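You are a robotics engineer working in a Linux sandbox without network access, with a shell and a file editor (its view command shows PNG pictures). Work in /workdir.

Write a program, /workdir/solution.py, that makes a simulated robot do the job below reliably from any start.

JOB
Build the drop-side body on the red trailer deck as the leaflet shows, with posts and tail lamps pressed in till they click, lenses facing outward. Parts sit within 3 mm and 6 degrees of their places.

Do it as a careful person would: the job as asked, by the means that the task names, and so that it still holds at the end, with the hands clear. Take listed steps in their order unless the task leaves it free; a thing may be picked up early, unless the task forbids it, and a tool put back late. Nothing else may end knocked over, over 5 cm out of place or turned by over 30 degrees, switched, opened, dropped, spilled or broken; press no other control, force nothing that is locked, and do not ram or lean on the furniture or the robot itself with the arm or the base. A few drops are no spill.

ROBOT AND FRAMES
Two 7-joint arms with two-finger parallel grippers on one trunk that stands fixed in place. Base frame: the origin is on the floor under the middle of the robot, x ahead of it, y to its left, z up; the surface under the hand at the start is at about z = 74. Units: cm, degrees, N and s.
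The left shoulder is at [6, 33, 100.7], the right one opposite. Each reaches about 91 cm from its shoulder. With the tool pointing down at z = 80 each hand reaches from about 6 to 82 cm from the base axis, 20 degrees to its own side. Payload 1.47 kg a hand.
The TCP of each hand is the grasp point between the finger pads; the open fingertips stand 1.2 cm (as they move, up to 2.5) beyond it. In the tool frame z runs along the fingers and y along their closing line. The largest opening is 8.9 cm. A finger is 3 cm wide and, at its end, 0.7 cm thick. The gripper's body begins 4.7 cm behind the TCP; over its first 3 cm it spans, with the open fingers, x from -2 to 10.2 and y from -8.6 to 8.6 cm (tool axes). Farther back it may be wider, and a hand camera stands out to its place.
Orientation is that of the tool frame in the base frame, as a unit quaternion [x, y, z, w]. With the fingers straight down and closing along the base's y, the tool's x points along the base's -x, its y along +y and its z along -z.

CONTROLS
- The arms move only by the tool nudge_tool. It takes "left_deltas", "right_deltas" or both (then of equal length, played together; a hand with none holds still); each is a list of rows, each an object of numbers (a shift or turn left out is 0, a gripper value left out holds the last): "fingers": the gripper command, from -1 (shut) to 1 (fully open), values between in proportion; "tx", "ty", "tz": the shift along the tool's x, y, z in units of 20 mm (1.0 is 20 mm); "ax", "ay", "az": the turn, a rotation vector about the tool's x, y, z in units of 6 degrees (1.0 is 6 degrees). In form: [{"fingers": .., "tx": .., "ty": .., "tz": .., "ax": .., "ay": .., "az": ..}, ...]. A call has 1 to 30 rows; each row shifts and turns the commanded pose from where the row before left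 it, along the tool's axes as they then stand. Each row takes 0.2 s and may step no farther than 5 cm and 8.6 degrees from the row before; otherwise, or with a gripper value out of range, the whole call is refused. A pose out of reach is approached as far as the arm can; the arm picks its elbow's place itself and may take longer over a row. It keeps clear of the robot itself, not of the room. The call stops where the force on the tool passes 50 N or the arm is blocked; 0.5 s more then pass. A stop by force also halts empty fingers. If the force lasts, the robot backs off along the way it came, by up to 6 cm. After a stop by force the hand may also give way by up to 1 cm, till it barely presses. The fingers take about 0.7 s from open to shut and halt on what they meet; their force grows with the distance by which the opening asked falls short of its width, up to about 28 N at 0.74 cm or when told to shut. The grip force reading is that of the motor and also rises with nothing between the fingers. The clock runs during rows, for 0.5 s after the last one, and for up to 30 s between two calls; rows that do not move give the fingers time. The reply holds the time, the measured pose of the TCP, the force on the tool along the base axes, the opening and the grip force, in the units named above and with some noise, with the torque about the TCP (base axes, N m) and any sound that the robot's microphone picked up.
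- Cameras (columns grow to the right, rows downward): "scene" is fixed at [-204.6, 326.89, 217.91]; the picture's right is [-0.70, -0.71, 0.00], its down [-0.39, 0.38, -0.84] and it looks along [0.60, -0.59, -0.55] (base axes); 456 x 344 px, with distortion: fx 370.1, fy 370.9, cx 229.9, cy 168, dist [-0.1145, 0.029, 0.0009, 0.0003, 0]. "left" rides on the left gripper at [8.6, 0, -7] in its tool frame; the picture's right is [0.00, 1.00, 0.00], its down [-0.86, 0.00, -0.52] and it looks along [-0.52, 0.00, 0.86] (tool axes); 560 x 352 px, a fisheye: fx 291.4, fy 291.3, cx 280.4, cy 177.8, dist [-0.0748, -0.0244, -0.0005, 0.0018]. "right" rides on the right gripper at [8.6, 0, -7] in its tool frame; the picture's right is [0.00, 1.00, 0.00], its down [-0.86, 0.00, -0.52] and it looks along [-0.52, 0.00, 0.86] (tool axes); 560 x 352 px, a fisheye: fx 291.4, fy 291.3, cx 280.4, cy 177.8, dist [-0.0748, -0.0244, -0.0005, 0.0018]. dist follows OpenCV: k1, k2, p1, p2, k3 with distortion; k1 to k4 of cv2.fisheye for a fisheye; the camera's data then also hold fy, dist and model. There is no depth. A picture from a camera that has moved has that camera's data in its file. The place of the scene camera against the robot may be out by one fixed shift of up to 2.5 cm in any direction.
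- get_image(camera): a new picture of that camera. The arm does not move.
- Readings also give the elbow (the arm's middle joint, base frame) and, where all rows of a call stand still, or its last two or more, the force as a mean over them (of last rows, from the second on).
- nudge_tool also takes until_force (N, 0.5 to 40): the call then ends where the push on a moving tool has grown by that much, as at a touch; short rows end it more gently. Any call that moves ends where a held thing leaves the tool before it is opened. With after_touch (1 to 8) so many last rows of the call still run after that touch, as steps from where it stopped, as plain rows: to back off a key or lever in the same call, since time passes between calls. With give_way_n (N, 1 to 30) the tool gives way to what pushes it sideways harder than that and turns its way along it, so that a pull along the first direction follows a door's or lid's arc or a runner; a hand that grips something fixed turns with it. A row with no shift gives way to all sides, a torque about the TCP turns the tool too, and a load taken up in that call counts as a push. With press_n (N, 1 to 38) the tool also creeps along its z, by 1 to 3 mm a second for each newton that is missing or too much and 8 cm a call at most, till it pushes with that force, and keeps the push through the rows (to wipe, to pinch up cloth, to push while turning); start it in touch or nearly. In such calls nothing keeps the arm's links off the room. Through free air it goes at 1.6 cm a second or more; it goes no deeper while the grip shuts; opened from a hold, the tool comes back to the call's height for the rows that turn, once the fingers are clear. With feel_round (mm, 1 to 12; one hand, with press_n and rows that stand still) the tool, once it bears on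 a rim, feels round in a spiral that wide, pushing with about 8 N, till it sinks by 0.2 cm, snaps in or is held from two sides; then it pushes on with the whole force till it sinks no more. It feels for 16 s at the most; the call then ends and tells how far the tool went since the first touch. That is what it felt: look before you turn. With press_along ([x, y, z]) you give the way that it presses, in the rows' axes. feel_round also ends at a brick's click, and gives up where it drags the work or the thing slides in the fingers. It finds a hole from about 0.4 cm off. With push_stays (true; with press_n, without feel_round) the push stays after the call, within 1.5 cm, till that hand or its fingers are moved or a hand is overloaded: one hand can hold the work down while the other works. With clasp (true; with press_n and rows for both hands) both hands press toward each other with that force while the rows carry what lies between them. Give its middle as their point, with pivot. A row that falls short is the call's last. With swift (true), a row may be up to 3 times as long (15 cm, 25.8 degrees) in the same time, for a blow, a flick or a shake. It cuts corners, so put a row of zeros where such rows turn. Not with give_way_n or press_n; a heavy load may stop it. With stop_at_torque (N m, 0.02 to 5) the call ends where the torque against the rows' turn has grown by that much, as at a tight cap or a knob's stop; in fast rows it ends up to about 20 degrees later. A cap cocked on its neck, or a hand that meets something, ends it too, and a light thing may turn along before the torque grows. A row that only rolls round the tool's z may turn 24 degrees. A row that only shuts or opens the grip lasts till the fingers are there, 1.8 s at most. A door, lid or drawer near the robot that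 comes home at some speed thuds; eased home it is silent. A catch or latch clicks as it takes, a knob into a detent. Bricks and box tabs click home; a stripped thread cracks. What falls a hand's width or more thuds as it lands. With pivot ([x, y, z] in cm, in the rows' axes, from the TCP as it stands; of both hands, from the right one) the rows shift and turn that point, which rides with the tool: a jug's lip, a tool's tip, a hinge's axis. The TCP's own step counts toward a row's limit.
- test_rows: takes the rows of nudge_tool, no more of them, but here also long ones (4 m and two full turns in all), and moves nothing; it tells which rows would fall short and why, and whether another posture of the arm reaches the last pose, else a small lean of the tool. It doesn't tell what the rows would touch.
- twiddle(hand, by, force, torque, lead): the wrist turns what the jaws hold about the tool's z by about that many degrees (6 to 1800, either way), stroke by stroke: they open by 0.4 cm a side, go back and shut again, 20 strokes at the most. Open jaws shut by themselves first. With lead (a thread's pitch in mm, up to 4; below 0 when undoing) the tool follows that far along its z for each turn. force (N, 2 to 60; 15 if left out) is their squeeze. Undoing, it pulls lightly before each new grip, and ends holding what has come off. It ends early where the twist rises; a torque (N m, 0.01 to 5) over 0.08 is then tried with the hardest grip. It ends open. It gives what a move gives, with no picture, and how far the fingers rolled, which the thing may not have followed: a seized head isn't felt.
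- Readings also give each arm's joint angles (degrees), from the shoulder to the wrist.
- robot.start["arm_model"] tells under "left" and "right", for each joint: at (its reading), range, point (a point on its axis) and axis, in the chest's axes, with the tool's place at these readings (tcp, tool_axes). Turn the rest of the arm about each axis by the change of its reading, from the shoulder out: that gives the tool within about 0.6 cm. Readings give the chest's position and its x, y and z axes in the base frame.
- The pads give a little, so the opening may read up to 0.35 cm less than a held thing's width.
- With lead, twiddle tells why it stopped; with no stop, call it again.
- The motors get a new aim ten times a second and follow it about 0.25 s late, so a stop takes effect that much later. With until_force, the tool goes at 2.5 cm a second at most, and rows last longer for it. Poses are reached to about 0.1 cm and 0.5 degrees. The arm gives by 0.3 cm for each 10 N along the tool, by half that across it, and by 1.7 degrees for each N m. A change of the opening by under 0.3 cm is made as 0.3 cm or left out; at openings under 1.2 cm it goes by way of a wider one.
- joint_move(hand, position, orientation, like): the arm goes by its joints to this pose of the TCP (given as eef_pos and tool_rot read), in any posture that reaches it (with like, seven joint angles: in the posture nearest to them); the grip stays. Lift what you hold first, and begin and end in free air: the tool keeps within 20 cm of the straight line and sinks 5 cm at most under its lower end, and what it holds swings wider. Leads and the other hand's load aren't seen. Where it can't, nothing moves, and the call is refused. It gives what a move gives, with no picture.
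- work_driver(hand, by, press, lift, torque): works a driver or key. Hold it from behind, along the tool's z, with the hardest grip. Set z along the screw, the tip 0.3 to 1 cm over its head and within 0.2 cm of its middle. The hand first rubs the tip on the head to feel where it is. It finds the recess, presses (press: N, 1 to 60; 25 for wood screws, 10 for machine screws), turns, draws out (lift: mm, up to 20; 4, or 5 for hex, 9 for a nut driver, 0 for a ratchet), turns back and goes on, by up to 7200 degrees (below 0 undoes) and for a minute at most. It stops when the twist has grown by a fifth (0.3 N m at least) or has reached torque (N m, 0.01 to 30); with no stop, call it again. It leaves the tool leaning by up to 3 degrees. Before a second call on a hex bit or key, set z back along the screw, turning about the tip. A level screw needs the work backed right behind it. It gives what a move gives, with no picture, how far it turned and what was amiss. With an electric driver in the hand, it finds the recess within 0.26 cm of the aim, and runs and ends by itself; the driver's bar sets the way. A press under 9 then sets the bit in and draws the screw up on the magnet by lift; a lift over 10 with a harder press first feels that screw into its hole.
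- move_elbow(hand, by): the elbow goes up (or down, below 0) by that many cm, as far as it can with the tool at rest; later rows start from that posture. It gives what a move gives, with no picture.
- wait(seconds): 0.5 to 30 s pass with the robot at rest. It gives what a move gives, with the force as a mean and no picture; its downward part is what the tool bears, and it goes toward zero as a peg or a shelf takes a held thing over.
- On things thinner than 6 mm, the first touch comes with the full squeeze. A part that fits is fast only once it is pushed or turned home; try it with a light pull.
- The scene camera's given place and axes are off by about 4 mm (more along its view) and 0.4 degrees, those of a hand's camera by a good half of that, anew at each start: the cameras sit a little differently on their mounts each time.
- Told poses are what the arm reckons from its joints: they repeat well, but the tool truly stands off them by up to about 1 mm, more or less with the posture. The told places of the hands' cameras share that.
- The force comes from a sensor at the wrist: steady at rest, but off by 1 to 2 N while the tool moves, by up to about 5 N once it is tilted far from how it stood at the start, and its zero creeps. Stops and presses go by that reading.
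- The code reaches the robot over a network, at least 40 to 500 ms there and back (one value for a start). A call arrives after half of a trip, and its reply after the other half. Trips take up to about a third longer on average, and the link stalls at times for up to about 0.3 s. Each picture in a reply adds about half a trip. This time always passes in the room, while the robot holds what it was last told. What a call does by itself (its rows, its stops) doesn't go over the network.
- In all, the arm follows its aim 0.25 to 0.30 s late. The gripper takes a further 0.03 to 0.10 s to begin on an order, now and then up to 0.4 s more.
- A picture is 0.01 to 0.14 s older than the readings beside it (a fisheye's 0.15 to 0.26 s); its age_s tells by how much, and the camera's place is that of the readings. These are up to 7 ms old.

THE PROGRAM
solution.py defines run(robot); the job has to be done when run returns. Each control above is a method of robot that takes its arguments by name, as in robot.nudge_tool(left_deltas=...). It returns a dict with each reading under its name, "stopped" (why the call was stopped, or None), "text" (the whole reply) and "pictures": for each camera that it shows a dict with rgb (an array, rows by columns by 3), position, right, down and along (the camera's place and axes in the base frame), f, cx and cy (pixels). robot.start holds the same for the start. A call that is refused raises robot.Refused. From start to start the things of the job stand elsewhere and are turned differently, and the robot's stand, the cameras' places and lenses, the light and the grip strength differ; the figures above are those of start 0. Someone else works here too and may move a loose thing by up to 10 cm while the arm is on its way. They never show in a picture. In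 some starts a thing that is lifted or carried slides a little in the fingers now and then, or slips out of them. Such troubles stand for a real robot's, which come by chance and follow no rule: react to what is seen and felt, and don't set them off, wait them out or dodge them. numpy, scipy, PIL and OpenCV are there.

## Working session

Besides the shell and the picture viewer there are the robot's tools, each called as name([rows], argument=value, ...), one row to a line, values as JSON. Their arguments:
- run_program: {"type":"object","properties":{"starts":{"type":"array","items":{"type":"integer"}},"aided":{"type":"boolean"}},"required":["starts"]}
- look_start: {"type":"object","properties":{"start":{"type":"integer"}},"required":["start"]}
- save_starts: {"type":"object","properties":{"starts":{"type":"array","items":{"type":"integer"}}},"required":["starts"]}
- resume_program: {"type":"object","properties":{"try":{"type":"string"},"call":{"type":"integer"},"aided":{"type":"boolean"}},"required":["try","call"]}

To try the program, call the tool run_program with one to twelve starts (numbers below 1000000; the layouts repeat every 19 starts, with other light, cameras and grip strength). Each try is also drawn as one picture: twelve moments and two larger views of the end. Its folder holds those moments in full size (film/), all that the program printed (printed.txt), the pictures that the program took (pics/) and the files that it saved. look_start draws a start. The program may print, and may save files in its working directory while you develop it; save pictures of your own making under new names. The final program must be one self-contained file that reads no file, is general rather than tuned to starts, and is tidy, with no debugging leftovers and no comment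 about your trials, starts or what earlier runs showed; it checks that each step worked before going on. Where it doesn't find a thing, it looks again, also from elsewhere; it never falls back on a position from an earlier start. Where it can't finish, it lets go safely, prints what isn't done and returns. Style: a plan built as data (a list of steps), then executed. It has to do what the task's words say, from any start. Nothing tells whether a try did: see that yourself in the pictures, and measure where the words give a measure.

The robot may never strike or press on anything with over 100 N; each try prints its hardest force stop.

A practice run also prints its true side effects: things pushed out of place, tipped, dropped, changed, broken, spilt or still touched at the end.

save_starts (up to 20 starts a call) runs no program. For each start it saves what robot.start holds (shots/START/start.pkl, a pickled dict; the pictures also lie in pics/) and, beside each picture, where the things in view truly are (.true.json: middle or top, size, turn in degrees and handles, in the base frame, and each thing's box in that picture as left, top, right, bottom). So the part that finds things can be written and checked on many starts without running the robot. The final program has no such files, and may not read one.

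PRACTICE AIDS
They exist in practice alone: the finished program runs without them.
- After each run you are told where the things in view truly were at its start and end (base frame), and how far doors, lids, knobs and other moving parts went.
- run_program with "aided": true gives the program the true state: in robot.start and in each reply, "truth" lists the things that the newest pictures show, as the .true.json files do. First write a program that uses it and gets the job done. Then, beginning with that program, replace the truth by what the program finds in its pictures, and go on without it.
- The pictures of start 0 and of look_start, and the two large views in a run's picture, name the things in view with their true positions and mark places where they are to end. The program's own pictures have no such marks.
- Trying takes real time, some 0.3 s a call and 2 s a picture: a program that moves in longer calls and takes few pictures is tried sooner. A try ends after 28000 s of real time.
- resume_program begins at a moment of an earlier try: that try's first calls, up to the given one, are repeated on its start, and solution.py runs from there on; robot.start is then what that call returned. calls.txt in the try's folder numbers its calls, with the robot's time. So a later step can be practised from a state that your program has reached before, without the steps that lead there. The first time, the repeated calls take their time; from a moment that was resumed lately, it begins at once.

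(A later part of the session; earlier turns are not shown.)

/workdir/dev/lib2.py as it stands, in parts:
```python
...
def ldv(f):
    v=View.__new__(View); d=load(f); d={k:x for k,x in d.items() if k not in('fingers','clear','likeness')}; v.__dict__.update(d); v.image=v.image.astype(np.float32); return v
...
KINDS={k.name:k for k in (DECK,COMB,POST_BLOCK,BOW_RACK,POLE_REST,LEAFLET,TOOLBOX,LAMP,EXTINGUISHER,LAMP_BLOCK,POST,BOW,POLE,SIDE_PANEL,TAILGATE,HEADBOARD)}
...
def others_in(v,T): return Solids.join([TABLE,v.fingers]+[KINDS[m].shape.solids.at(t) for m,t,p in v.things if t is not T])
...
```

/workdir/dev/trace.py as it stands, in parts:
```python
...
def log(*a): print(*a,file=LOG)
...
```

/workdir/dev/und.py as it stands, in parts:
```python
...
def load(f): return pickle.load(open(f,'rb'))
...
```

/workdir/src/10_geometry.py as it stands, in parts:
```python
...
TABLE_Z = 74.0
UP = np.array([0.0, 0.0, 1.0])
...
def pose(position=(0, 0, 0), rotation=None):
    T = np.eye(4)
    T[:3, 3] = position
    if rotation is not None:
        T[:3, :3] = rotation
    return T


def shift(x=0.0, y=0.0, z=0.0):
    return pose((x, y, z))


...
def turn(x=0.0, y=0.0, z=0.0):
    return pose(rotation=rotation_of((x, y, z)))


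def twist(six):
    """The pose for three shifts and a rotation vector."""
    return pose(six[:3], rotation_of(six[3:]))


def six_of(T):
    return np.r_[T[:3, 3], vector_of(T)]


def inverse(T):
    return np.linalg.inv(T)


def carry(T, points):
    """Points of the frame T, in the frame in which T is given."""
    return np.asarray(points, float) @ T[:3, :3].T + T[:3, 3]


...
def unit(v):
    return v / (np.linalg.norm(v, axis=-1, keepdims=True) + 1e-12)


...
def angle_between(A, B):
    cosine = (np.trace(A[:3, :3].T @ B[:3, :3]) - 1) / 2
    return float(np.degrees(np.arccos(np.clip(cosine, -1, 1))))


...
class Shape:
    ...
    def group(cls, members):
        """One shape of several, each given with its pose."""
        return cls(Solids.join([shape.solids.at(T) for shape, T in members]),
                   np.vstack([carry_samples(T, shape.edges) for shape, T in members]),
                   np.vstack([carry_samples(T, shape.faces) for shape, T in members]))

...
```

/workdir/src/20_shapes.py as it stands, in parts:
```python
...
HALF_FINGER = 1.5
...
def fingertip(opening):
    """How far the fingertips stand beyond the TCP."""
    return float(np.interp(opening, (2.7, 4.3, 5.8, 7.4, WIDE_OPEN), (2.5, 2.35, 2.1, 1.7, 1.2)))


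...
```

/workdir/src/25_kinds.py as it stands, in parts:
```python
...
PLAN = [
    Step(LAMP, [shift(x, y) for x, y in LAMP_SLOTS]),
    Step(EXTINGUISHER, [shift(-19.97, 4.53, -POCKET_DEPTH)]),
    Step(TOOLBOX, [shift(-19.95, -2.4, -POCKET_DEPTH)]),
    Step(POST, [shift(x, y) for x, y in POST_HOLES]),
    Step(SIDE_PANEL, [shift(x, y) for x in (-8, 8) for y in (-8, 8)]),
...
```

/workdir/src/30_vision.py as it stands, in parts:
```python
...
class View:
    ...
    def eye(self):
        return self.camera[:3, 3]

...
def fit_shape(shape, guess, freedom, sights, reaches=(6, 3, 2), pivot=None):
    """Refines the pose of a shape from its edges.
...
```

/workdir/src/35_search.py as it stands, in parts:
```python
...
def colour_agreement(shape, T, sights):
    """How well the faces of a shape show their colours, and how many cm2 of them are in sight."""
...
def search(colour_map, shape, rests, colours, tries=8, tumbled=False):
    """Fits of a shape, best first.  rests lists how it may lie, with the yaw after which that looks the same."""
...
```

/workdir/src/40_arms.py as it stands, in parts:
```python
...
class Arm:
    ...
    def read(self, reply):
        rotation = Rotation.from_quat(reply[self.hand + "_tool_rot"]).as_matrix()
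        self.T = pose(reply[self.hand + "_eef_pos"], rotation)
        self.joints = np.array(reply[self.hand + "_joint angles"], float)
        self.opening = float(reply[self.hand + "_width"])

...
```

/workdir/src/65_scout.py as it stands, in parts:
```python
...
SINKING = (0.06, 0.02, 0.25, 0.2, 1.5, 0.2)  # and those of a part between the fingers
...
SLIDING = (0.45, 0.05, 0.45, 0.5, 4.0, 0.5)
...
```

View /workdir/v/a.png

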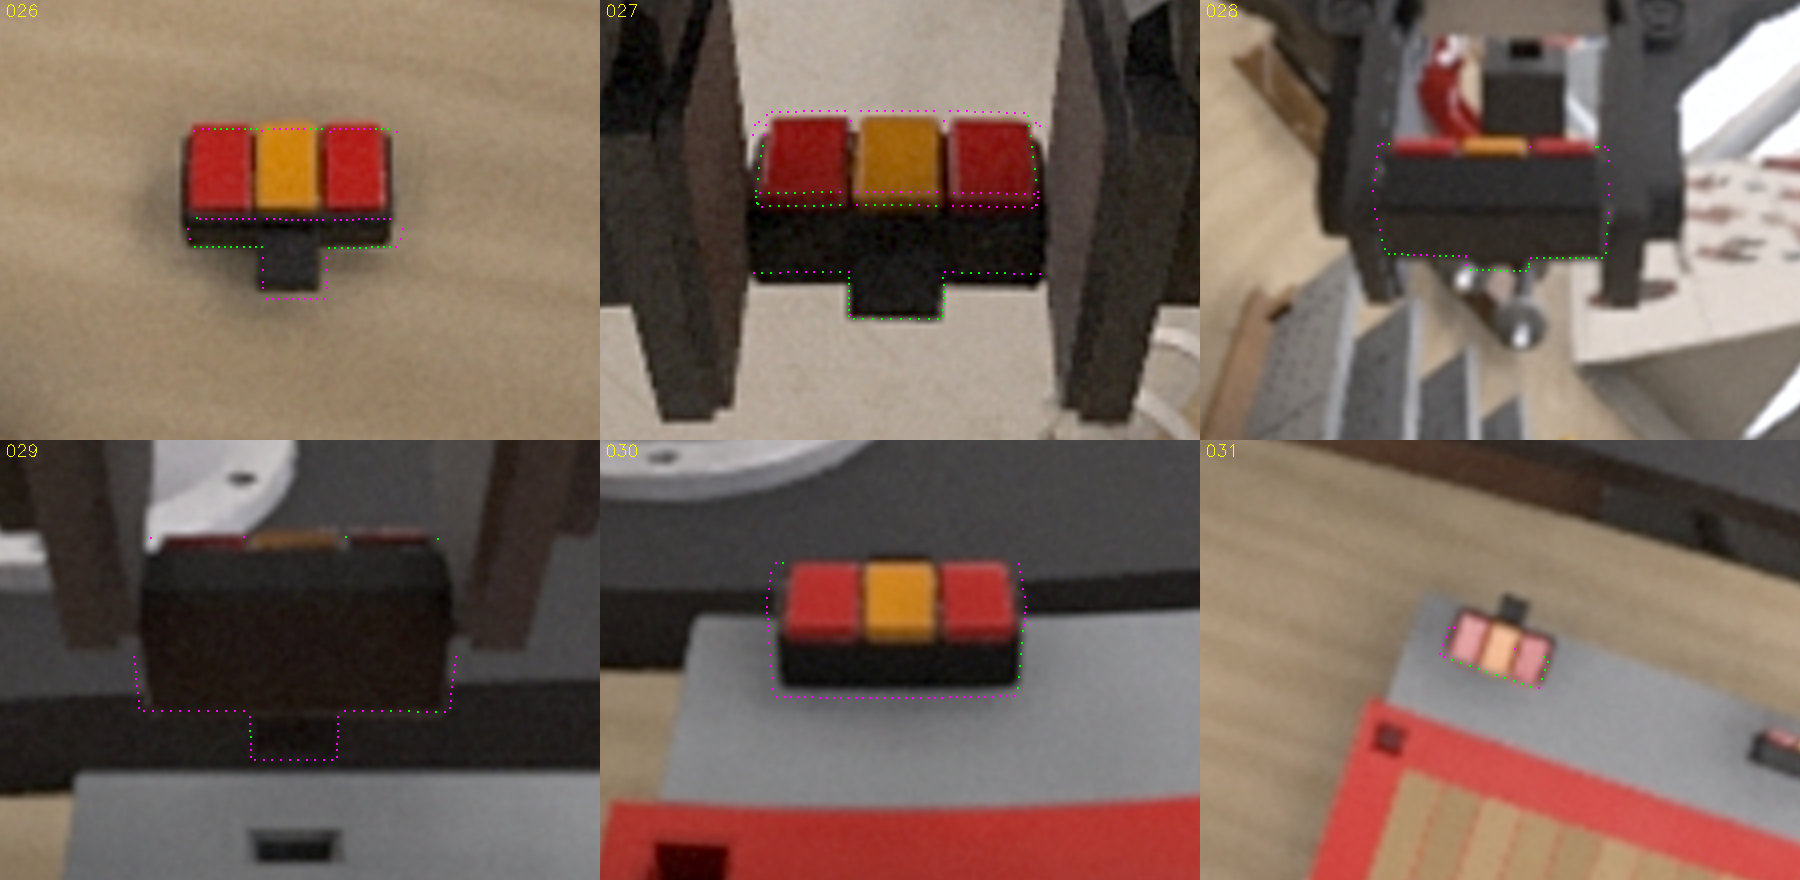

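```bash
cd /workdir/dev && cat > y64.py <<'E'
from lib2 import *
import re
# all load checks in the recent runs for short parts: nominal support, best swung
def case(run,i,kind):
    v=ldv(f'{run}/v_{i:03d}.pkl'); L=[(n,T) for n,T,p in v.things if p=='Arm']
    n,T=min(L,key=lambda e:np.linalg.norm(e[1][:3,3]-v.tool[:3,3])); k=KINDS[n]; o=others_in(v,T); tool=v.grip
    def rf(fr,pv,re_,off): return fit_shape(k.shape,T@pv@off@inverse(pv),fr,[(v,o)],re_,pv)
    nom=[rf(SINKING,tool,(6,3,2),shift(z=d)) for d in (0,.35,.7,1.1)]
    return v,k,T,o,tool,rf,nom
if __name__=='__main__':
    v,k,T,o,tool,rf,nom=case('/workdir/runs/035_start17',29,'lamp')
    def pr(f): print('%.2f %.1f agr %.2f'%(f.support,f.amount,colour_agreement(k.shape,f.T,[(v,o)])[0]),six_of(inverse(T@tool)@f.T@tool))
    for f in nom: pr(f)
    print()
    for f in sorted([rf(SLIDING,tool,(9,5,3,2),shift(x,0,z)@turn(y=a)) for x,z in((0,0),(-.8,.6),(.8,.6)) for a in range(-35,36,7)],key=lambda f:-f.support)[:6]: pr(f)
E
python y64.py; cd ..; grep -h "fit load" runs/0{26,27,28,32,33,34,35}_*/log.txt | awk '{gsub(/[\[\]]/,""); a=$7; if (a<0) a=-a; d=sqrt($3*$3+$5*$5); if (a>4 || d>0.4) print}' | wc -l; grep -c "fit load" runs/0{26,27,28,32,33,34,35}_*/log.txt | awk -F: '{s+=$2} END{print s}'
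```

```text
0.29 26.7 agr 0.89 [-0.01 -0.   -0.07  0.   -0.23 -0.  ]
0.31 24.3 agr 0.94 [-0.01 -0.    0.23  0.   -0.18  0.  ]
0.12 30.9 agr 0.90 [ 0.01  0.    0.82  0.    0.16 -0.  ]
0.30 32.0 agr 0.85 [ 0.01  0.    1.22 -0.    0.33  0.  ]

0.57 49.6 agr 0.97 [-1.03 -0.01  0.85  0.03 13.42 -0.02]
0.51 39.4 agr 0.97 [-1.23 -0.    0.9   0.03 19.73 -0.03]
0.49 27.9 agr 0.94 [-0.54 -0.01  0.69  0.07  0.39 -0.04]
0.49 26.8 agr 0.93 [ 0.01 -0.01  0.45  0.07 -7.99 -0.05]
0.47 24.6 agr 0.97 [-0.78 -0.01  0.71  0.06  6.89 -0.04]
0.47 51.3 agr 0.92 [  0.62  -0.01   0.34   0.04 -20.06   0.01]
34
1069
```

```bash
cd /workdir && python - <<'E'
import glob,re
for f in sorted(glob.glob('runs/0[23][0-9]_*/log.txt')):
    if int(f[5:8])<26: continue
    L=open(f).read().split('\n'); cur=''; look=''
    for i,l in enumerate(L):
        if re.match(r'[A-Z]{4,} ',l): cur=l
        if ' look ' in l: look=l.split()[-1]
        if l.startswith('  fit load'):
            s=[float(x) for x in re.search(r'\[(.*?)\]',l).group(1).split()]
            if abs(s[4])>4 or (s[0]**2+s[2]**2)**.5>.4:
                nxt=[]
                for m in L[i+1:i+30]:
                    if re.match(r'[A-Z]{4,} ',m): break
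                    if 'inserted' in m or 'TROUBLE' in m or 'SIDE' in m: nxt.append(m.strip()[:45])
                    if 'snap' in m: nxt.append('snap')
                print(f[5:-8],look,cur[:30],s,nxt[:3])
E
```

```text
026_start20 018 SEAT tail lamp right lean 0 at [-0.35, 0.0, 0.4, 0.0, 2.17, 0.0] ['inserted True [-0.01 0.48 -0.09]', 'snap']
026_start33 018 REST tail lamp left lean 0 at  [-0.12, 0.0, 0.26, 0.03, -10.28, -0.02] []
026_start36 022 SEAT tail lamp right lean 15 a [-0.9, 0.0, 0.73, -0.09, 13.64, 0.07] ['inserted True [0.01 -0.01 0.64]', 'snap']
026_start37 061 SEAT tailgate right lean 15 at [-0.01, -0.02, -0.51, 0.14, -17.41, 0.27] ['SIDE [0.01 0.02 -0.02] 0.1', 'inserted False [0.69 -1.17 3.48]', 'SIDE [-0.08 -0.04 -0.05] 0.5']
027_start42 018 SEAT tail lamp left lean 15 at [-0.58, 0.0, 0.44, 0.0, 2.32, -0.0] ['inserted True [0.03 -0.07 0.49]', 'TROUBLE the tail lamp is not in its place']
027_start43 016 OFFER tail lamp left lean 43 a [0.09, -0.02, -0.32, 0.05, 4.34, 0.06] []
027_start48 052 SEAT side panel left lean 0 at [-0.0, -0.0, 0.68, 0.0, -0.12, 0.01] ['SIDE [-0.08 -0.02 0.07] 0.8', 'inserted True [0.03 0.05 0.04]']
027_start48 064 SEAT side panel right lean 15  [0.1, 0.02, 0.59, -0.05, -0.18, 0.11] ['SIDE [-0.25 -0.02 0.36] 3.5', 'inserted True [0.06 -0.01 0.06]']
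027_start48 084 SEAT roof bow right lean 0 at  [-0.0, -0.01, 0.52, 0.07, 0.3, -0.07] ['SIDE [0.01 0.07 -0.19] 0.7', 'inserted True [0.05 0.03 -0.03]']
027_start49 018 SEAT tail lamp left lean 15 at [-0.42, -0.0, 0.3, -0.0, 1.66, 0.0] ['inserted True [0.02 -0.03 0.65]', 'TROUBLE the tail lamp is not in its place']
028_start42 048 SEAT side panel left lean 15 a [-0.3, -0.03, 0.83, 0.1, 0.1, -0.0] ['SIDE [0.06 0.04 0.78] 1.6', 'inserted True [0.07 -0.05 -0.04]']
028_start52 031 REST tail lamp right lean 45 a [-0.17, -0.0, 0.48, 0.02, 0.04, 0.0] []
028_start60 038 SEAT post right lean 0 at [36. [-0.85, -0.01, 0.8, -0.21, 5.17, 0.02] ['inserted True [-0.09 0.16 -0.06]', 'snap']
028_start61 046 SEAT post right lean 15 at [70 [0.06, -0.07, -0.15, 0.06, 5.35, -0.01] ['inserted False [-0.01 -0.18 1.31]', 'inserted False [0.09 -0.14 1.29]', 'inserted True [-0.33 0.18 -0.29]']
028_start61 048 SEAT post right lean 15 at [70 [-0.44, 0.05, 0.11, 0.03, -4.09, 0.03] ['inserted True [-0.33 0.18 -0.29]', 'snap']
028_start68 040 SEAT post right lean 30 at [63 [-0.2, 0.0, 0.46, -0.03, 0.25, -0.01] ['inserted True [0.03 -0.19 -0.26]', 'snap']
032_start56 034 SEAT post right lean 0 at [52. [-0.31, 0.02, 0.26, 0.25, 0.9, -0.01] ['inserted True [-0.25 0.18 -0.04]', 'snap']
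032_start56 079 SEAT ridge pole right lean 0 a [-0.44, -0.01, 0.29, 0.02, 1.45, -0.06] ['SIDE [-0.20 -0.04 0.55] 2.8', 'inserted True [0.02 0.02 -0.19]']
032_start57 024 REST tail lamp left lean 30 at [-0.25, -0.0, 0.62, 0.0, -1.04, 0.01] []
032_start59 044 SEAT post right lean 0 at [44. [-0.41, -0.04, 0.18, -0.11, 0.9, -0.04] ['inserted True [-0.21 -0.12 0.14]', 'snap']
032_start60 042 SEAT post right lean 15 at [53 [-0.79, -0.01, 0.62, -0.02, 2.02, -0.01] ['inserted True [-0.54 -0.01 -0.63]', 'snap']
032_start60 053 SEAT side panel left lean 0 at [0.0, 0.0, 0.47, -0.01, -0.06, 0.04] ['SIDE [-0.13 -0.06 -0.02] 0.1', 'inserted True [0.06 0.01 0.07]']
032_start61 054 SEAT post right lean 15 at [70 [-0.32, -0.02, 0.25, -0.01, -3.5, -0.04] ['inserted True [-0.49 0.11 -0.24]', 'snap']
033_start63 018 SEAT tail lamp right lean 0 at [0.07, -0.0, 0.22, 0.09, -4.21, -0.09] ['inserted True [0.00 -0.02 0.13]', 'snap']
033_start63 034 SEAT post right lean 15 at [58 [-0.15, -0.0, 0.44, 0.01, 1.55, 0.0] ['inserted True [0.05 0.04 0.02]', 'snap']
033_start63 036 SEAT post right lean 15 at [72 [-0.14, -0.01, 0.81, 0.01, -0.62, 0.0] ['inserted True [0.01 0.02 -0.56]', 'snap']
033_start69 020 REST tail lamp left lean 0 at  [-0.24, 0.0, 0.24, 0.01, -4.42, -0.04] []
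033_start70 044 SEAT side panel left lean 0 at [0.0, 0.0, 0.51, 0.0, 0.53, 0.02] ['SIDE [-0.24 -0.11 0.05] 0.8', 'inserted True [-0.05 0.13 0.15]']
033_start70 048 SEAT side panel left lean 0 at [-0.0, 0.01, 0.48, -0.0, -0.02, 0.03] ['SIDE [-0.13 -0.10 -0.14] 0.3', 'inserted True [0.02 -0.05 -0.07]']
033_start70 061 SEAT tailgate left lean 15 at  [-0.12, -0.01, 0.71, 0.02, -0.83, -0.03] ['SIDE [-0.37 -0.07 -0.50] 2.5', 'inserted True [0.11 -0.02 0.14]']
033_start70 066 SEAT headboard left lean 0 at  [-0.01, 0.0, 0.44, 0.0, -0.62, 0.02] ['SIDE [-0.03 -0.02 0.48] 1.4', 'inserted True [-0.05 -0.10 0.11]']
035_start17 029 SEAT tail lamp right lean 15 a [0.1, 0.0, 0.06, 0.04, 21.23, -0.04] ['inserted True [-0.07 -0.08 0.06]', 'TROUBLE the tail lamp is not in its place']
035_start17 057 SEAT post right lean 15 at [44 [-0.17, 0.0, 0.46, -0.0, -0.66, -0.0] ['inserted True [0.03 0.06 -0.10]', 'snap']
035_start66 039 SEAT post right lean 0 at [48. [-0.39, -0.02, 0.17, -0.07, 0.5, -0.02] ['inserted True [-0.18 0.08 0.03]', 'snap']
```

```bash
cd /workdir/dev && cat > y65.py <<'E'
from y64 import *
rows=[]
for f in sorted(glob.glob('/workdir/runs/0[23][0-9]_*/log.txt')):
    run=f[:-8]
    if int(run.split('/')[-1][:3])<26 or not glob.glob(run+'/v_0*.pkl'): continue
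    L=open(f).read().split('\n'); cur=''; look=''
    for i,l in enumerate(L):
        if re.match(r'[A-Z]{4,} ',l): cur=l
        if ' look ' in l: look=l.split()[-1]
        if l.startswith('  fit load') and re.search('lamp|post|toolbox|exting',cur) and not cur.startswith('TAKE'):
            try: v,k,T,o,tool,rf,nom=case(run,int(look),'')
            except Exception as e: continue
            b=max(nom,key=lambda f:f.support); rows.append((k.name,b.support))
            if b.support<.55:
                sw=max([rf(SLIDING,tool,(9,5,3,2),shift(x,0,z)@turn(y=a)) for x,z in((0,0),(-.8,.6),(.8,.6)) for a in range(-35,36,7)],key=lambda f:f.support)
                c=carry(T,k.shape.centre); ray=c-v.eye; back=v.eye+ray*(TABLE_Z-v.eye[2])/min(ray[2],-1e-3)
                print(run[14:],look,cur[:24],'nom %.2f %.0f'%(b.support,b.amount),'sw %.2f %.0f'%(sw.support,sw.amount),six_of(inverse(T@tool)@sw.T@tool)[[0,2,4]],'backdrop',back[:2],flush=True)
for n in set(r[0] for r in rows): print(n,np.percentile([r[1] for r in rows if r[0]==n],(0,5,25,50)))
E
OMP_NUM_THREADS=1 python y65.py
```

```text
026_start32 016 OFFER tail lamp left lea nom 0.48 68 sw 0.67 67 [ 0.08 -0.28  4.62] backdrop [   -132.47 -134945.86]
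026_start32 022 OFFER tail lamp left lea nom 0.50 67 sw 0.58 67 [ 0.07 -0.36  5.65] backdrop [   -641.78 -136523.73]
026_start32 042 SEAT post right lean 15  nom 0.48 54 sw 0.53 59 [-0.6   0.45  5.56] backdrop [56.21 14.9 ]
026_start33 018 REST tail lamp left lean nom 0.48 71 sw 0.71 70 [ -0.12   0.26 -10.24] backdrop [49.15  0.09]
026_start33 022 SEAT tail lamp right lea nom 0.52 67 sw 0.67 72 [-0.74  0.59  6.9 ] backdrop [ 56.35 -13.13]
026_start33 028 SEAT tail lamp right lea nom 0.54 68 sw 0.69 72 [-0.59  0.64  6.84] backdrop [ 67.34 -13.22]
026_start33 036 SEAT post right lean 0 a nom 0.54 66 sw 0.60 62 [-0.26  0.28  3.87] backdrop [62.8  -0.02]
026_start34 042 SEAT post right lean 0 a nom 0.53 58 sw 0.63 56 [-0.25  0.15  0.98] backdrop [34.2  -8.77]
026_start34 052 SEAT post right lean 15  nom 0.52 53 sw 0.55 57 [-0.58  0.48  4.48] backdrop [55.01  9.71]
026_start35 018 SEAT tail lamp left lean nom 0.55 69 sw 0.62 71 [-0.16  0.16 -0.01] backdrop [61.85 -1.8 ]
026_start35 028 OFFER tail lamp left lea nom 0.50 62 sw 0.50 64 [-0.02 -0.1   0.3 ] backdrop [    252.02 -112561.68]
026_start35 048 SEAT post right lean 0 a nom 0.54 48 sw 0.62 63 [-0.23  0.3   3.6 ] backdrop [24.96 -4.98]
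026_start36 020 OFFER tail lamp left lea nom 0.55 65 sw 0.72 61 [-0.06 -0.35  6.45] backdrop [ -20440.86 -213654.93]
026_start36 022 SEAT tail lamp right lea nom 0.31 31 sw 0.59 51 [-0.91  0.74 13.69] backdrop [ 14.72 -27.33]
026_start36 034 SEAT post right lean 15  nom 0.55 52 sw 0.59 52 [-0.09  0.13  2.67] backdrop [ 45.64 -10.13]
026_start37 020 SEAT tail lamp right lea nom 0.53 71 sw 0.57 58 [  0.78   0.39 -35.17] backdrop [ 65.99 -23.2 ]
026_start37 034 SEAT post right lean 0 a nom 0.48 71 sw 0.50 60 [-0.97  0.92 33.22] backdrop [32.42 -0.37]
026_start37 036 SEAT post right lean 0 a nom 0.54 68 sw 0.63 54 [-0.19  0.23  0.95] backdrop [ 43.71 -19.78]
026_start37 042 SEAT post right lean 15  nom 0.53 61 sw 0.60 64 [-0.5   0.57  3.13] backdrop [ 70.16 -16.18]
026_start37 044 SEAT post right lean 15  nom 0.46 63 sw 0.59 48 [-0.02  0.19  1.31] backdrop [ 38.46 -13.13]
026_start45 028 SEAT fire extinguisher l nom 0.54 38 sw 0.63 35 [-0.54  0.43  1.99] backdrop [63.09 -5.1 ]
026_start45 049 SEAT post right lean 15  nom 0.54 49 sw 0.54 48 [-0.55  0.72  3.85] backdrop [34.31  1.52]
027_start38 016 OFFER tail lamp left lea nom 0.53 64 sw 0.60 60 [-0.35  0.12  2.86] backdrop [   -595.21 -141557.71]
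027_start38 023 OFFER tail lamp left lea nom 0.46 63 sw 0.54 58 [  0.86   0.46 -19.88] backdrop [   -616.37 -140511.11]
027_start38 043 SEAT post right lean 30  nom 0.49 44 sw 0.51 45 [-0.68  0.56  1.16] backdrop [68.02 10.13]
027_start40 020 OFFER tail lamp left lea nom 0.49 59 sw 0.53 52 [-0.71  0.36  9.22] backdrop [  46.95 -775.73]
027_start40 038 SEAT post right lean 15  nom 0.54 57 sw 0.59 66 [-0.68  0.5   1.97] backdrop [32.52 15.2 ]
027_start43 016 OFFER tail lamp left lea nom 0.46 65 sw 0.64 62 [ 0.09 -0.32  4.32] backdrop [   57.13 -1519.42]
027_start43 026 SEAT fire extinguisher l nom 0.55 44 sw 0.54 38 [-0.78  0.77  4.51] backdrop [ 33.31 -17.2 ]
027_start43 040 SEAT post right lean 15  nom 0.55 51 sw 0.57 59 [-0.54  0.46 -2.03] backdrop [29.65 -8.38]
027_start47 024 SEAT fire extinguisher l nom 0.48 42 sw 0.55 47 [ 0.45 -0.3  -4.49] backdrop [63.93  1.45]
027_start47 030 SEAT post right lean 0 a nom 0.49 58 sw 0.70 70 [-0.65  0.43  1.98] backdrop [40.06  6.75]
027_start47 034 SEAT post right lean 15  nom 0.50 64 sw 0.60 63 [-0.2   0.35  2.13] backdrop [ 40.14 -14.74]
027_start47 036 SEAT post right lean 0 a nom 0.48 62 sw 0.59 71 [-0.68  0.43  2.62] backdrop [ 41.36 -16.03]
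027_start48 022 OFFER tail lamp left lea nom 0.50 64 sw 0.65 65 [-0.46  0.38 -1.3 ] backdrop [   32.93 -6293.28]
027_start50 020 OFFER tail lamp right le nom 0.48 64 sw 0.55 60 [-0.43  0.22  1.74] backdrop [ 47.22 596.46]
027_start50 024 REST tail lamp left lean nom 0.50 68 sw 0.86 61 [-0.51  0.43 -7.69] backdrop [59.54 -3.  ]
027_start50 046 SEAT post right lean 15  nom 0.54 50 sw 0.51 49 [0.05 0.03 1.73] backdrop [24.69 -4.24]
027_start55 020 OFFER tail lamp left lea nom 0.51 66 sw 0.75 62 [-0.13 -0.36  6.29] backdrop [ -16315.82 -211665.12]
027_start55 022 SEAT tail lamp right lea nom 0.32 30 sw 0.49 55 [-0.81  0.55 13.37] backdrop [ 14.74 -27.46]
028_start49 020 OFFER tail lamp left lea nom 0.42 68 sw 0.70 68 [-0.46  0.28 -0.67] backdrop [  -1164.57 -136335.66]
028_start49 045 SEAT post right lean 30  nom 0.42 43 sw 0.48 58 [-0.63  0.63 12.82] backdrop [60.77 14.99]
028_start51 016 OFFER tail lamp left lea nom 0.51 66 sw 0.60 65 [-0.35  0.25  0.05] backdrop [  -1657.85 -137585.45]
028_start51 023 OFFER tail lamp left lea nom 0.54 65 sw 0.64 62 [-0.32  0.11  2.96] backdrop [  -1434.18 -137781.67]
028_start51 043 SEAT post right lean 15  nom 0.52 50 sw 0.52 50 [-0.11  0.07  0.14] backdrop [56.73 14.6 ]
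028_start52 020 SEAT tail lamp right lea nom 0.52 22 sw 0.90 19 [-0.13  0.34 -4.06] backdrop [ 56.38 -26.36]
028_start52 031 REST tail lamp right lea nom 0.53 35 sw 0.87 70 [  0.48   0.96 -20.84] backdrop [45.96 -0.17]
028_start53 016 OFFER tail lamp left lea nom 0.54 91 sw 0.74 83 [-0.02  0.1  -7.89] backdrop [41.96 -2.28]
028_start60 020 SEAT tail lamp right lea nom 0.52 72 sw 0.59 75 [-0.64  0.65  7.11] backdrop [50.84  8.84]
028_start60 022 OFFER tail lamp left lea nom 0.46 67 sw 0.68 66 [ 0.4  -0.65 11.8 ] backdrop [  33.35 -864.83]
028_start60 036 SEAT post right lean 15  nom 0.50 50 sw 0.56 57 [-0.63  0.71  1.32] backdrop [43.09 11.55]
028_start60 038 SEAT post right lean 0 a nom 0.43 71 sw 0.56 63 [-0.86  0.81  5.23] backdrop [28.15 -3.66]
028_start60 041 SEAT post right lean 15  nom 0.50 50 sw 0.61 47 [-0.68  0.58  1.92] backdrop [53.24  5.79]
028_start60 043 SEAT post right lean 15  nom 0.50 49 sw 0.63 47 [-0.64  0.58  1.49] backdrop [ 36.62 -14.48]
028_start61 032 SEAT fire extinguisher r nom 0.54 33 sw 0.65 9 [ -0.05  -0.03 -21.01] backdrop [65.53 18.02]
028_start61 046 SEAT post right lean 15  nom 0.46 55 sw 0.59 55 [-0.52  0.39  0.45] backdrop [65.62 -0.73]
028_start61 048 SEAT post right lean 15  nom 0.40 55 sw 0.60 61 [-0.44  0.11 -4.09] backdrop [64.48 -0.65]
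028_start68 020 OFFER tail lamp left lea nom 0.50 60 sw 0.57 63 [-0.29  0.31 -1.22] backdrop [  41.04 -724.97]
028_start68 040 SEAT post right lean 30  nom 0.53 45 sw 0.54 49 [-0.42  0.66 -0.09] backdrop [61.17 15.37]
032_start53 016 OFFER tail lamp left lea nom 0.54 90 sw 0.73 81 [-0.01  0.13 -7.64] backdrop [41.98 -1.99]
032_start53 025 OFFER tail lamp left lea nom 0.54 90 sw 0.73 81 [ 0.05  0.09 -8.84] backdrop [41.99 -2.06]
032_start53 045 SEAT post right lean 15  nom 0.52 54 sw 0.53 47 [-0.46  0.59 -3.51] backdrop [55.16  9.68]
032_start54 036 SEAT post right lean 0 a nom 0.54 74 sw 0.70 61 [-0.53  0.34  1.52] backdrop [36.8  5.9]
032_start56 032 SEAT post right lean 0 a nom 0.53 59 sw 0.57 73 [-0.67  0.67  5.67] backdrop [32.54 -0.91]
032_start56 034 SEAT post right lean 0 a nom 0.47 73 sw 0.61 57 [-0.32  0.26  0.88] backdrop [ 44.2  -20.56]
032_start56 036 SEAT post right lean 0 a nom 0.55 71 sw 0.65 69 [-0.35  0.39  0.32] backdrop [48.18 -5.11]
032_start56 038 SEAT post right lean 15  nom 0.47 51 sw 0.60 59 [-0.62  0.53 -3.59] backdrop [ 38.22 -13.39]
032_start56 040 SEAT post right lean 15  nom 0.54 51 sw 0.60 53 [-0.55  0.48  0.88] backdrop [66.58 -9.92]
032_start56 042 SEAT post right lean 15  nom 0.52 52 sw 0.61 47 [-0.28  0.3  -4.43] backdrop [ 69.21 -21.49]
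032_start57 028 SEAT tail lamp right lea nom 0.54 68 sw 0.56 66 [ 0.32 -0.34 -0.54] backdrop [ 67.78 -19.65]
032_start57 072 SEAT post right lean 15  nom 0.51 51 sw 0.60 53 [-0.47  0.66  0.56] backdrop [64.89 -5.72]
032_start57 074 SEAT post right lean 30  nom 0.43 53 sw 0.51 40 [-0.08  0.16  0.92] backdrop [67.69 10.26]
032_start58 040 SEAT post right lean 15  nom 0.48 53 sw 0.57 52 [-0.13  0.08  0.84] backdrop [61.58  4.78]
032_start59 044 SEAT post right lean 0 a nom 0.48 56 sw 0.63 55 [-0.7   0.43  2.35] backdrop [37.08 -4.59]
032_start59 046 SEAT post right lean 15  nom 0.41 53 sw 0.51 58 [-0.76  0.51  6.28] backdrop [42.32 10.47]
032_start59 048 SEAT post right lean 15  nom 0.49 50 sw 0.49 47 [-0.09  0.22 -4.35] backdrop [34.73 -3.81]
032_start60 018 OFFER tail lamp left lea nom 0.52 62 sw 0.59 65 [-0.33  0.29 -0.5 ] backdrop [  36.55 -872.93]
032_start60 020 SEAT tail lamp right lea nom 0.54 71 sw 0.60 71 [-0.14  0.23 -0.02] backdrop [50.86  8.85]
032_start60 024 SEAT tail lamp right lea nom 0.54 72 sw 0.63 75 [-0.84  0.74  9.07] backdrop [39.85  9.29]
032_start60 034 SEAT post right lean 0 a nom 0.52 69 sw 0.64 60 [-0.35  0.27  0.4 ] backdrop [43.96 -4.2 ]
032_start60 038 SEAT post right lean 0 a nom 0.50 66 sw 0.68 54 [-0.64  0.5   1.68] backdrop [ 36.55 -12.85]
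032_start60 040 SEAT post right lean 15  nom 0.50 52 sw 0.54 55 [-0.66  0.54  2.03] backdrop [43.12 11.71]
032_start60 042 SEAT post right lean 15  nom 0.50 54 sw 0.56 47 [-0.78  0.61  2.01] backdrop [48.05 11.68]
032_start61 054 SEAT post right lean 15  nom 0.43 54 sw 0.67 53 [-0.57  0.44 -2.79] backdrop [65.62 -0.63]
033_start62 016 OFFER tail lamp left lea nom 0.53 65 sw 0.55 62 [-0.51  0.36 -0.  ] backdrop [   60.28 -2832.22]
033_start62 038 SEAT post right lean 0 a nom 0.51 70 sw 0.69 62 [-0.51  0.37  1.79] backdrop [ 52.92 -14.2 ]
033_start63 034 SEAT post right lean 15  nom 0.43 63 sw 0.47 51 [-0.61  0.87  3.  ] backdrop [52.85 15.63]
033_start63 036 SEAT post right lean 15  nom 0.38 53 sw 0.51 56 [-0.01  0.09  2.26] backdrop [67.33 -1.88]
033_start63 038 SEAT post right lean 15  nom 0.45 52 sw 0.51 60 [-0.61  0.7   3.38] backdrop [ 65.77 -17.82]
033_start64 016 OFFER tail lamp left lea nom 0.51 66 sw 0.52 64 [-0.21  0.16  1.78] backdrop [   49.98 -1037.77]
033_start64 018 SEAT tail lamp right lea nom 0.55 69 sw 0.58 72 [-0.48  0.61  2.88] backdrop [31.64 -1.13]
033_start64 045 SEAT post right lean 15  nom 0.49 50 sw 0.51 58 [-0.64  0.52  1.  ] backdrop [34.4   1.41]
033_start64 047 SEAT post right lean 15  nom 0.41 53 sw 0.60 61 [-0.65  0.51  4.34] backdrop [29.67 -9.58]
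033_start65 022 OFFER tail lamp left lea nom 0.54 79 sw 0.86 71 [ 0.15 -0.07 -9.5 ] backdrop [41.94 -1.72]
033_start65 039 SEAT post right lean 0 a nom 0.49 66 sw 0.65 56 [-0.27  0.18  0.79] backdrop [39.26 -0.53]
033_start66 024 SEAT fire extinguisher l nom 0.52 49 sw 0.53 51 [-0.04  0.04  0.95] backdrop [66.73 -1.96]
033_start66 041 SEAT post right lean 15  nom 0.43 52 sw 0.56 54 [-0.59  0.31  3.25] backdrop [ 40.27 -14.56]
033_start66 059 SEAT post right lean 15  nom 0.51 50 sw 0.71 54 [-0.54  0.33  1.31] backdrop [ 36.35 -13.11]
033_start67 024 SEAT tail lamp right lea nom 0.55 74 sw 0.62 77 [-0.55  0.36  8.28] backdrop [ 65.68 -28.59]
033_start67 036 SEAT post right lean 0 a nom 0.54 60 sw 0.67 53 [-0.28  0.19  1.2 ] backdrop [67.63 -6.1 ]
033_start69 016 OFFER tail lamp right le nom 0.52 63 sw 0.60 61 [-0.34  0.34 -0.15] backdrop [  32.59 1163.3 ]
033_start69 020 REST tail lamp left lean nom 0.49 69 sw 0.81 68 [-0.52  0.44 -2.88] backdrop [59.35 -2.8 ]
033_start70 022 OFFER tail lamp left lea nom 0.53 64 sw 0.64 63 [ 0.3  -0.18 -1.61] backdrop [  -1763.29 -142997.62]
033_start70 042 SEAT post right lean 15  nom 0.49 50 sw 0.53 53 [-0.37  0.61  0.22] backdrop [55.9  14.42]
034_start66 020 SEAT post right lean 0 a nom 0.50 70 sw 0.65 62 [-0.6  0.3  1.6] backdrop [ 42.55 -16.79]
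034_start66 027 SEAT post right lean 15  nom 0.54 52 sw 0.60 49 [-0.26  0.1   0.52] backdrop [ 29.55 -26.62]
035_start12 018 SEAT tail lamp left lean nom 0.47 65 sw 0.62 74 [-0.74  0.68  6.91] backdrop [59.27 -4.72]
035_start12 022 OFFER tail lamp left lea nom 0.55 64 sw 0.60 60 [-0.22 -0.02  1.97] backdrop [  -2353.33 -143235.88]
035_start17 029 SEAT tail lamp right lea nom 0.31 24 sw 0.57 50 [-1.03  0.85 13.42] backdrop [ 15.04 -27.12]
035_start3 018 OFFER tail lamp left lea nom 0.53 67 sw 0.56 60 [  0.65   0.5  -20.57] backdrop [  36.   -958.82]
035_start3 032 SEAT post right lean 0 a nom 0.54 76 sw 0.58 56 [-0.46  0.36  2.73] backdrop [ 43.48 -20.19]
035_start66 024 SEAT fire extinguisher l nom 0.51 47 sw 0.55 45 [ 0.06 -0.11 -0.95] backdrop [64.43  1.82]
035_start66 035 SEAT post right lean 0 a nom 0.53 64 sw 0.63 62 [-0.12 -0.03  2.95] backdrop [52.39 -4.07]
035_start66 037 SEAT post right lean 15  nom 0.50 55 sw 0.57 54 [-0.56  0.33  2.  ] backdrop [ 40.25 -14.56]
035_start66 039 SEAT post right lean 0 a nom 0.48 65 sw 0.62 63 [-0.4   0.17  0.57] backdrop [ 41.84 -16.1 ]
035_start66 041 SEAT post right lean 15  nom 0.51 51 sw 0.60 50 [-0.21  0.04 -0.1 ] backdrop [ 41.03 -29.67]
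035_start66 043 SEAT post right lean 15  nom 0.43 65 sw 0.60 60 [-0.75  0.47  5.1 ] backdrop [ 29.51 -26.56]
toolbox [0.58 0.63 0.7  0.77]
post [0.38 0.46 0.56 0.62]
fire extinguisher [0.48 0.53 0.59 0.69]
tail lamp [0.31 0.49 0.56 0.62]
```

```bash
cd /workdir/dev && cat > y66.py <<'E'
# dataset of first seat attempts of short parts: view, belief before, and the offset that the insertion revealed
from lib2 import *
import re
out=[]
vec=lambda s:np.array([float(x) for x in s.split()])
for f in sorted(glob.glob('/workdir/runs/0[23][0-9]_*/log.txt')):
    run=f[:-8]
    if int(run.split('/')[-1][:3])<26 or not glob.glob(run+'/v_0*.pkl'): continue
    L=open(f).read().split('\n')
    for i,l in enumerate(L):
        if re.match('SEAT (tail lamp|post|toolbox|fire)',l):
            blk=[]
            for m in L[i+1:]:
                if re.match(r'[A-Z]{4,} |==',m): break
                blk.append(m)
            looks=[int(m.split()[-1]) for m in blk if ' look ' in m]; fl=[m for m in blk if m.startswith('  fit load')]; fd=[m for m in blk if m.startswith('  fit deck')]
            ins=[m for m in blk if 'inserted' in m]
            if not (looks and fl and ins): continue
            ok=any('snap' in m for m in blk) or (not re.search('lamp|post',l) and not any('TROUBLE' in m for m in blk))
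            # last position before the fingers open
            pos=None; felt=False; first=None
            for m in blk:
                if 'fing' in m and pos is not None and first is not None: break
                g=re.search(r'slide (u\d+|p8) \[(.*?)\]',m)
                if g and g.group(1)!='u7' and g.group(1)!='u9': pos=vec(g.group(2)); first=1; felt|=g.group(1)=='p8'
            out.append(dict(run=run,look=looks[0],ok=ok,tries=len(ins),pos=pos,felt=felt,head=l,old=vec(re.search(r'\[(.*?)\]',fl[0]).group(1)),deck=vec(re.search(r'\[(.*?)\]',fd[0]).group(1))))
print(len(out)); pickle.dump(out,open('y66.pkl','wb'))
E
python y66.py
cat > y67.py <<'E'
from lib2 import *
D=pickle.load(open('y66.pkl','rb'))
def contact(k,tool):
    w=min(k.grips,key=lambda g:np.abs(g.tool-tool).sum()).width
    P=carry(inverse(tool),k.shape.face_points); t=(abs(P[:,0])<HALF_FINGER)&(P[:,2]<fingertip(w))&(abs(P[:,1])>w/2-.2)
    return tool@pose(P[t].mean(axis=0)*(1,0,1))
R=[]
for d in D:
    v=ldv(f"{d['run']}/v_{d['look']:03d}.pkl"); L=[(n,T) for n,T,p in v.things if p=='Arm']
    n,T=min(L,key=lambda e:np.linalg.norm(e[1][:3,3]-v.tool[:3,3])); k=KINDS[n]; o=others_in(v,T); tool=v.grip
    deck=v.things[0][1]; seat=min([s for st in PLAN if st.kind is k for s in st.seats],key=lambda s:np.linalg.norm((deck@s-T)[:2,3])); pv=inverse(deck)@pose((deck@seat)[:3,3])
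    deck=deck@pv@twist(d['deck'])@inverse(pv)
    true=(deck@seat)[:3,3]-d['pos']-(T[:3,3]-v.tool[:3,3])   # world offset of the part's foot against the belief
    def rf(fr,pv,re_,off): return fit_shape(k.shape,T@pv@off@inverse(pv),fr,[(v,o)],re_,pv)
    C=contact(k,tool); slope=max(-20,round(np.degrees(np.arctan2(-v.tool[2,0],-v.tool[2,2])),-1))
    fits={(dr,sw):rf(SINKING if sw==0 else (0.06,0.02,0.25,0.2,3,0.2),C@turn(y=slope),(6,3,2),shift(z=dr)@turn(y=sw)) for dr in (0,.35,.7,1.1) for sw in (0,-7,7,-14,14,-21,21,-28,28) if sw==0 or dr in(0,.7)}
    R.append(dict(d,kind=n,T=T,tool=tool,C=C,hand=v.tool,true=true,fits={q:(f.T,f.support,f.amount) for q,f in fits.items()}))
pickle.dump(R,open('y67.pkl','wb'))
E
time OMP_NUM_THREADS=1 python y67.py
```

```text
453
real	3m50.745s
user	3m47.169s
sys	0m2.782s
```

```bash
cd /workdir/dev && cat > y68.py <<'E'
from lib2 import *
R=[r for r in pickle.load(open('y67.pkl','rb')) if r['ok'] and r['tries']==1 and r['kind'] in('post','tail lamp')]
def foot(r,T):
    p=(0,0,-1.0); return carry(T,p)-carry(r['T'],p)
def ax(r):  # horizontal axes: along the tool's x, its y
    y=r['hand'][:3,1]*(1,1,0); y=unit(y); return np.array([np.cross(y,-UP),y,UP])
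def old(r):
    s=r['old']; return r['T']@r['tool']@twist(s)@inverse(r['tool'])
def new(r,pa=.012,pd=.3,floor=.4,sw=True):
    o=[]
    for (dr,a),(T,s,am) in r['fits'].items():
        if s<floor or am<6 or (a and not sw): continue
        sl=six_of(inverse(r['T']@r['C'])@T@r['C']); o.append((s-pd*np.linalg.norm(sl[:3])-pa*abs(sl[4]),sl))
    if not o: return r['T']
    sl=max(o,key=lambda e:e[0])[1]; slid=np.linalg.norm(sl[:3])>.25 or abs(sl[4])>2.5
    return r['T']@r['C']@twist(sl if slid else .3*sl)@inverse(r['C'])
M={'none':lambda r:r['T'],'old':old,'nosw':lambda r:new(r,sw=False),'new':new,'new.02':lambda r:new(r,.02),'new.006':lambda r:new(r,.006)}
for kind in('post','tail lamp'):
    S=[r for r in R if r['kind']==kind]; print(kind,len(S),'felt',sum(r['felt'] for r in S))
    for n,f in M.items():
        E=np.array([ax(r)@(foot(r,f(r))-r['true']) for r in S]); print('  %-8s'%n,'x: rms %.3f >.25: %d max %.2f'%(np.sqrt((E[:,0]**2).mean()),(abs(E[:,0])>.25).sum(),abs(E[:,0]).max()),'z med %.2f  rms %.2f'%(np.median(E[:,2]),E[:,2].std()))
for r in R:
    A=ax(r); e={n:A@foot(r,f(r)) for n,f in M.items() if n in('old','new')}; t=A@r['true']
    if max(abs(t[0]),abs(e['old'][0]),abs(e['new'][0]))>.22: print(r['run'][14:],r['look'],r['head'][5:30],'felt' if r['felt'] else '    ','true',t,'old',e['old'][[0,2]],'new',e['new'][[0,2]],'ang %.0f %.0f'%(angle_between(old(r),r['T']),angle_between(new(r),r['T'])))
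E
python y68.py
```

```text
post 266 felt 190
  none     x: rms 0.144 >.25: 16 max 0.95 z med 0.07  rms 0.60
  old      x: rms 0.141 >.25: 18 max 0.67 z med 0.04  rms 0.60
  nosw     x: rms 0.147 >.25: 16 max 0.98 z med 0.04  rms 0.60
  new      x: rms 0.145 >.25: 20 max 0.54 z med 0.04  rms 0.60
  new.02   x: rms 0.141 >.25: 19 max 0.54 z med 0.04  rms 0.60
  new.006  x: rms 0.167 >.25: 30 max 0.54 z med 0.04  rms 0.60
tail lamp 89 felt 81
  none     x: rms 0.228 >.25: 11 max 1.45 z med -0.11  rms 0.27
  old      x: rms 0.232 >.25: 16 max 1.48 z med -0.12  rms 0.28
  nosw     x: rms 0.225 >.25: 12 max 1.45 z med -0.12  rms 0.27
  new      x: rms 0.204 >.25: 13 max 1.15 z med -0.12  rms 0.28
  new.02   x: rms 0.203 >.25: 12 max 1.15 z med -0.12  rms 0.28
  new.006  x: rms 0.273 >.25: 13 max 2.04 z med -0.12  rms 0.27
026_start20 34 post right lean 0 at [67.      true [-0.18  0.03  0.08] old [ 0.07 -0.31] new [0.28 0.1 ] ang 1 4
026_start32 24 tail lamp right lean 0 at felt true [-0.22 -0.09  0.08] old [-0.    0.01] new [-0.    0.02] ang 0 0
026_start32 38 post right lean 0 at [52.      true [-0.1  -0.01 -0.06] old [-0.    0.01] new [0.24 0.04] ang 0 3
026_start33 36 post right lean 0 at [53. felt true [ 0.25 -0.01  0.7 ] old [-0.01 -0.03] new [-0.01 -0.03] ang 0 0
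026_start36 22 tail lamp right lean 15 a      true [-1.45 -0.06  0.71] old [ 0.03 -0.32] new [-0.3  -0.13] ang 14 7
026_start36 40 post right lean 15 at [28 felt true [-0.35 -0.08 -0.1 ] old [-0.02 -0.02] new [-0.01 -0.02] ang 0 0
026_start45 20 tail lamp left lean 0 at  felt true [-0.03 -0.02  0.11] old [-0.04  0.03] new [-0.22  0.18] ang 0 6
027_start44 22 tail lamp right lean 0 at felt true [ 0.38 -0.08  0.5 ] old [0.04 0.  ] new [ 0.13 -0.1 ] ang 0 3
027_start44 36 post right lean 15 at [58      true [-0.23 -0.01  0.64] old [ 0.02 -0.34] new [-0.07 -0.28] ang 0 1
027_start47 18 tail lamp right lean 15 a felt true [ 0.36 -0.01  0.17] old [ 0.02 -0.05] new [ 0.01 -0.06] ang 0 0
027_start47 22 tail lamp right lean 15 a felt true [0.37 0.04 0.34] old [ 0.03 -0.04] new [ 0.02 -0.06] ang 0 0
027_start47 30 post right lean 0 at [46. felt true [-0.3   0.16  1.19] old [-0.03  0.02] new [-0.02  0.02] ang 0 0
027_start47 32 post right lean 0 at [58. felt true [-0.38  0.08  0.87] old [ 0.04 -0.05] new [ 0.04 -0.06] ang 0 0
027_start48 24 tail lamp right lean 0 at felt true [ 0.39 -0.01  0.6 ] old [ 0.03 -0.02] new [ 0.02 -0.03] ang 0 0
027_start55 18 tail lamp right lean 15 a felt true [0.36 0.02 0.2 ] old [ 0.03 -0.02] new [ 0.02 -0.05] ang 0 0
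027_start55 40 post right lean 15 at [28 felt true [-0.37 -0.06 -0.18] old [-0.02 -0.02] new [-0.01 -0.02] ang 0 0
028_start42 36 post right lean 15 at [55 felt true [ 0.54 -0.05  2.67] old [ 0.05 -0.05] new [ 0.04 -0.07] ang 0 0
028_start52 20 tail lamp right lean 0 at felt true [-0.37  0.08  0.24] old [ 0.03 -0.04] new [-0.35 -0.09] ang 0 8
028_start52 35 tail lamp right lean 0 at felt true [0.27 0.   0.2 ] old [ 0.02 -0.04] new [-0.01 -0.05] ang 0 0
028_start52 45 post right lean 0 at [53. felt true [-0.37  0.02  2.07] old [-0.01  0.01] new [0.   0.01] ang 0 0
028_start52 51 post right lean 15 at [70 felt true [-0.51  0.02  2.03] old [ 0.04 -0.03] new [ 0.03 -0.05] ang 0 0
028_start60 38 post right lean 0 at [36. felt true [-0.95  0.19 -0.51] old [-0.28 -0.78] new [-0.62 -0.79] ang 5 7
028_start68 32 post right lean 0 at [50. felt true [ 0.31 -0.13  2.67] old [ 0.01 -0.02] new [ 0.01 -0.02] ang 0 0
032_start57 64 post right lean 0 at [54. felt true [ 0.02 -0.01 -0.06] old [-0.02  0.01] new [ 0.26 -0.02] ang 0 3
032_start58 40 post right lean 15 at [67 felt true [-0.23 -0.05 -0.1 ] old [-0.   -0.03] new [0.01 0.  ] ang 0 0
032_start59 44 post right lean 0 at [44. felt true [-0.25 -0.12 -0.2 ] old [-0.31 -0.18] new [-0.03  0.03] ang 1 0
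032_start60 38 post right lean 0 at [36. felt true [-0.17  0.08 -0.13] old [ 0.   -0.01] new [ 0.3  -0.03] ang 0 3
032_start60 42 post right lean 15 at [53 felt true [-0.09  0.   -0.02] old [-0.37 -0.8 ] new [ 0.04 -0.85] ang 2 1
032_start61 18 tail lamp left lean 15 at felt true [-0.22 -0.09  0.82] old [ 0.   -0.04] new [ 0.   -0.04] ang 0 0
032_start61 38 post right lean 0 at [54. felt true [-0.47  0.08  2.63] old [ 0.   -0.03] new [ 0.01 -0.03] ang 0 0
032_start61 40 post right lean 0 at [54. felt true [-0.56 -0.07  2.7 ] old [-0.02 -0.  ] new [-0.02  0.  ] ang 0 0
032_start61 52 post right lean 0 at [54. felt true [ 0.31 -0.05  2.3 ] old [ 0.01 -0.01] new [ 0.   -0.01] ang 0 0
032_start61 54 post right lean 15 at [70 felt true [-0.13  0.03  1.69] old [-0.64 -0.31] new [0.05 0.01] ang 4 1
033_start62 38 post right lean 0 at [61. felt true [ 0.02 -0.14 -0.07] old [-0.01  0.01] new [0.25 0.01] ang 0 3
033_start63 18 tail lamp right lean 0 at      true [ 0.01  0.02 -0.11] old [-0.25 -0.21] new [-0.01 -0.02] ang 4 0
033_start63 22 tail lamp right lean 0 at felt true [ 0.38  0.02 -0.18] old [ 0.02 -0.03] new [ 0.01 -0.03] ang 0 0
033_start64 24 tail lamp left lean 0 at  felt true [ 0.22  0.07 -0.11] old [ 0.02 -0.03] new [ 0.01 -0.05] ang 0 0
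033_start64 41 post right lean 0 at [45. felt true [-0.29  0.06  0.01] old [-0.03 -0.01] new [-0.01 -0.01] ang 0 0
033_start66 22 tail lamp right lean 15 a felt true [ 0.22 -0.06  0.1 ] old [-0.04 -0.07] new [-0.    0.01] ang 0 0
033_start67 18 tail lamp right lean 0 at felt true [0.31 0.01 0.15] old [ 0.02 -0.06] new [ 0.02 -0.07] ang 0 0
033_start69 34 post right lean 0 at [49. felt true [-0.44  0.14  1.11] old [-0.01 -0.02] new [-0.01 -0.02] ang 0 0
033_start70 18 tail lamp right lean 0 at felt true [0.23 0.12 0.1 ] old [ 0.11 -0.27] new [ 0.07 -0.31] ang 1 1
034_start66 20 post right lean 0 at [36. felt true [-0.21  0.07  0.05] old [-0.32 -0.11] new [-0.04  0.04] ang 0 0
035_start12 18 tail lamp left lean 0 at  felt true [-0.25  0.1   0.6 ] old [0.01 0.02] new [0.01 0.01] ang 0 0
035_start12 24 tail lamp right lean 0 at felt true [-0.35 -0.09  0.88] old [ 0.02 -0.03] new [ 0.02 -0.05] ang 0 0
035_start17 25 tail lamp right lean 15 a      true [0.23 0.03 0.18] old [ 0.01 -0.01] new [ 0.01 -0.01] ang 0 0
035_start17 41 tail lamp right lean 30 a felt true [-0.09 -0.15  0.2 ] old [-0.01  0.01] new [-0.53  0.  ] ang 0 12
035_start66 39 post right lean 0 at [48. felt true [-0.18 -0.07 -0.09] old [-0.33 -0.17] new [-0.01  0.03] ang 1 0
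035_start66 43 post right lean 15 at [25 felt true [-0.25  0.03 -0.06] old [-0.04 -0.01] new [-0.03 -0.01] ang 0 0
```

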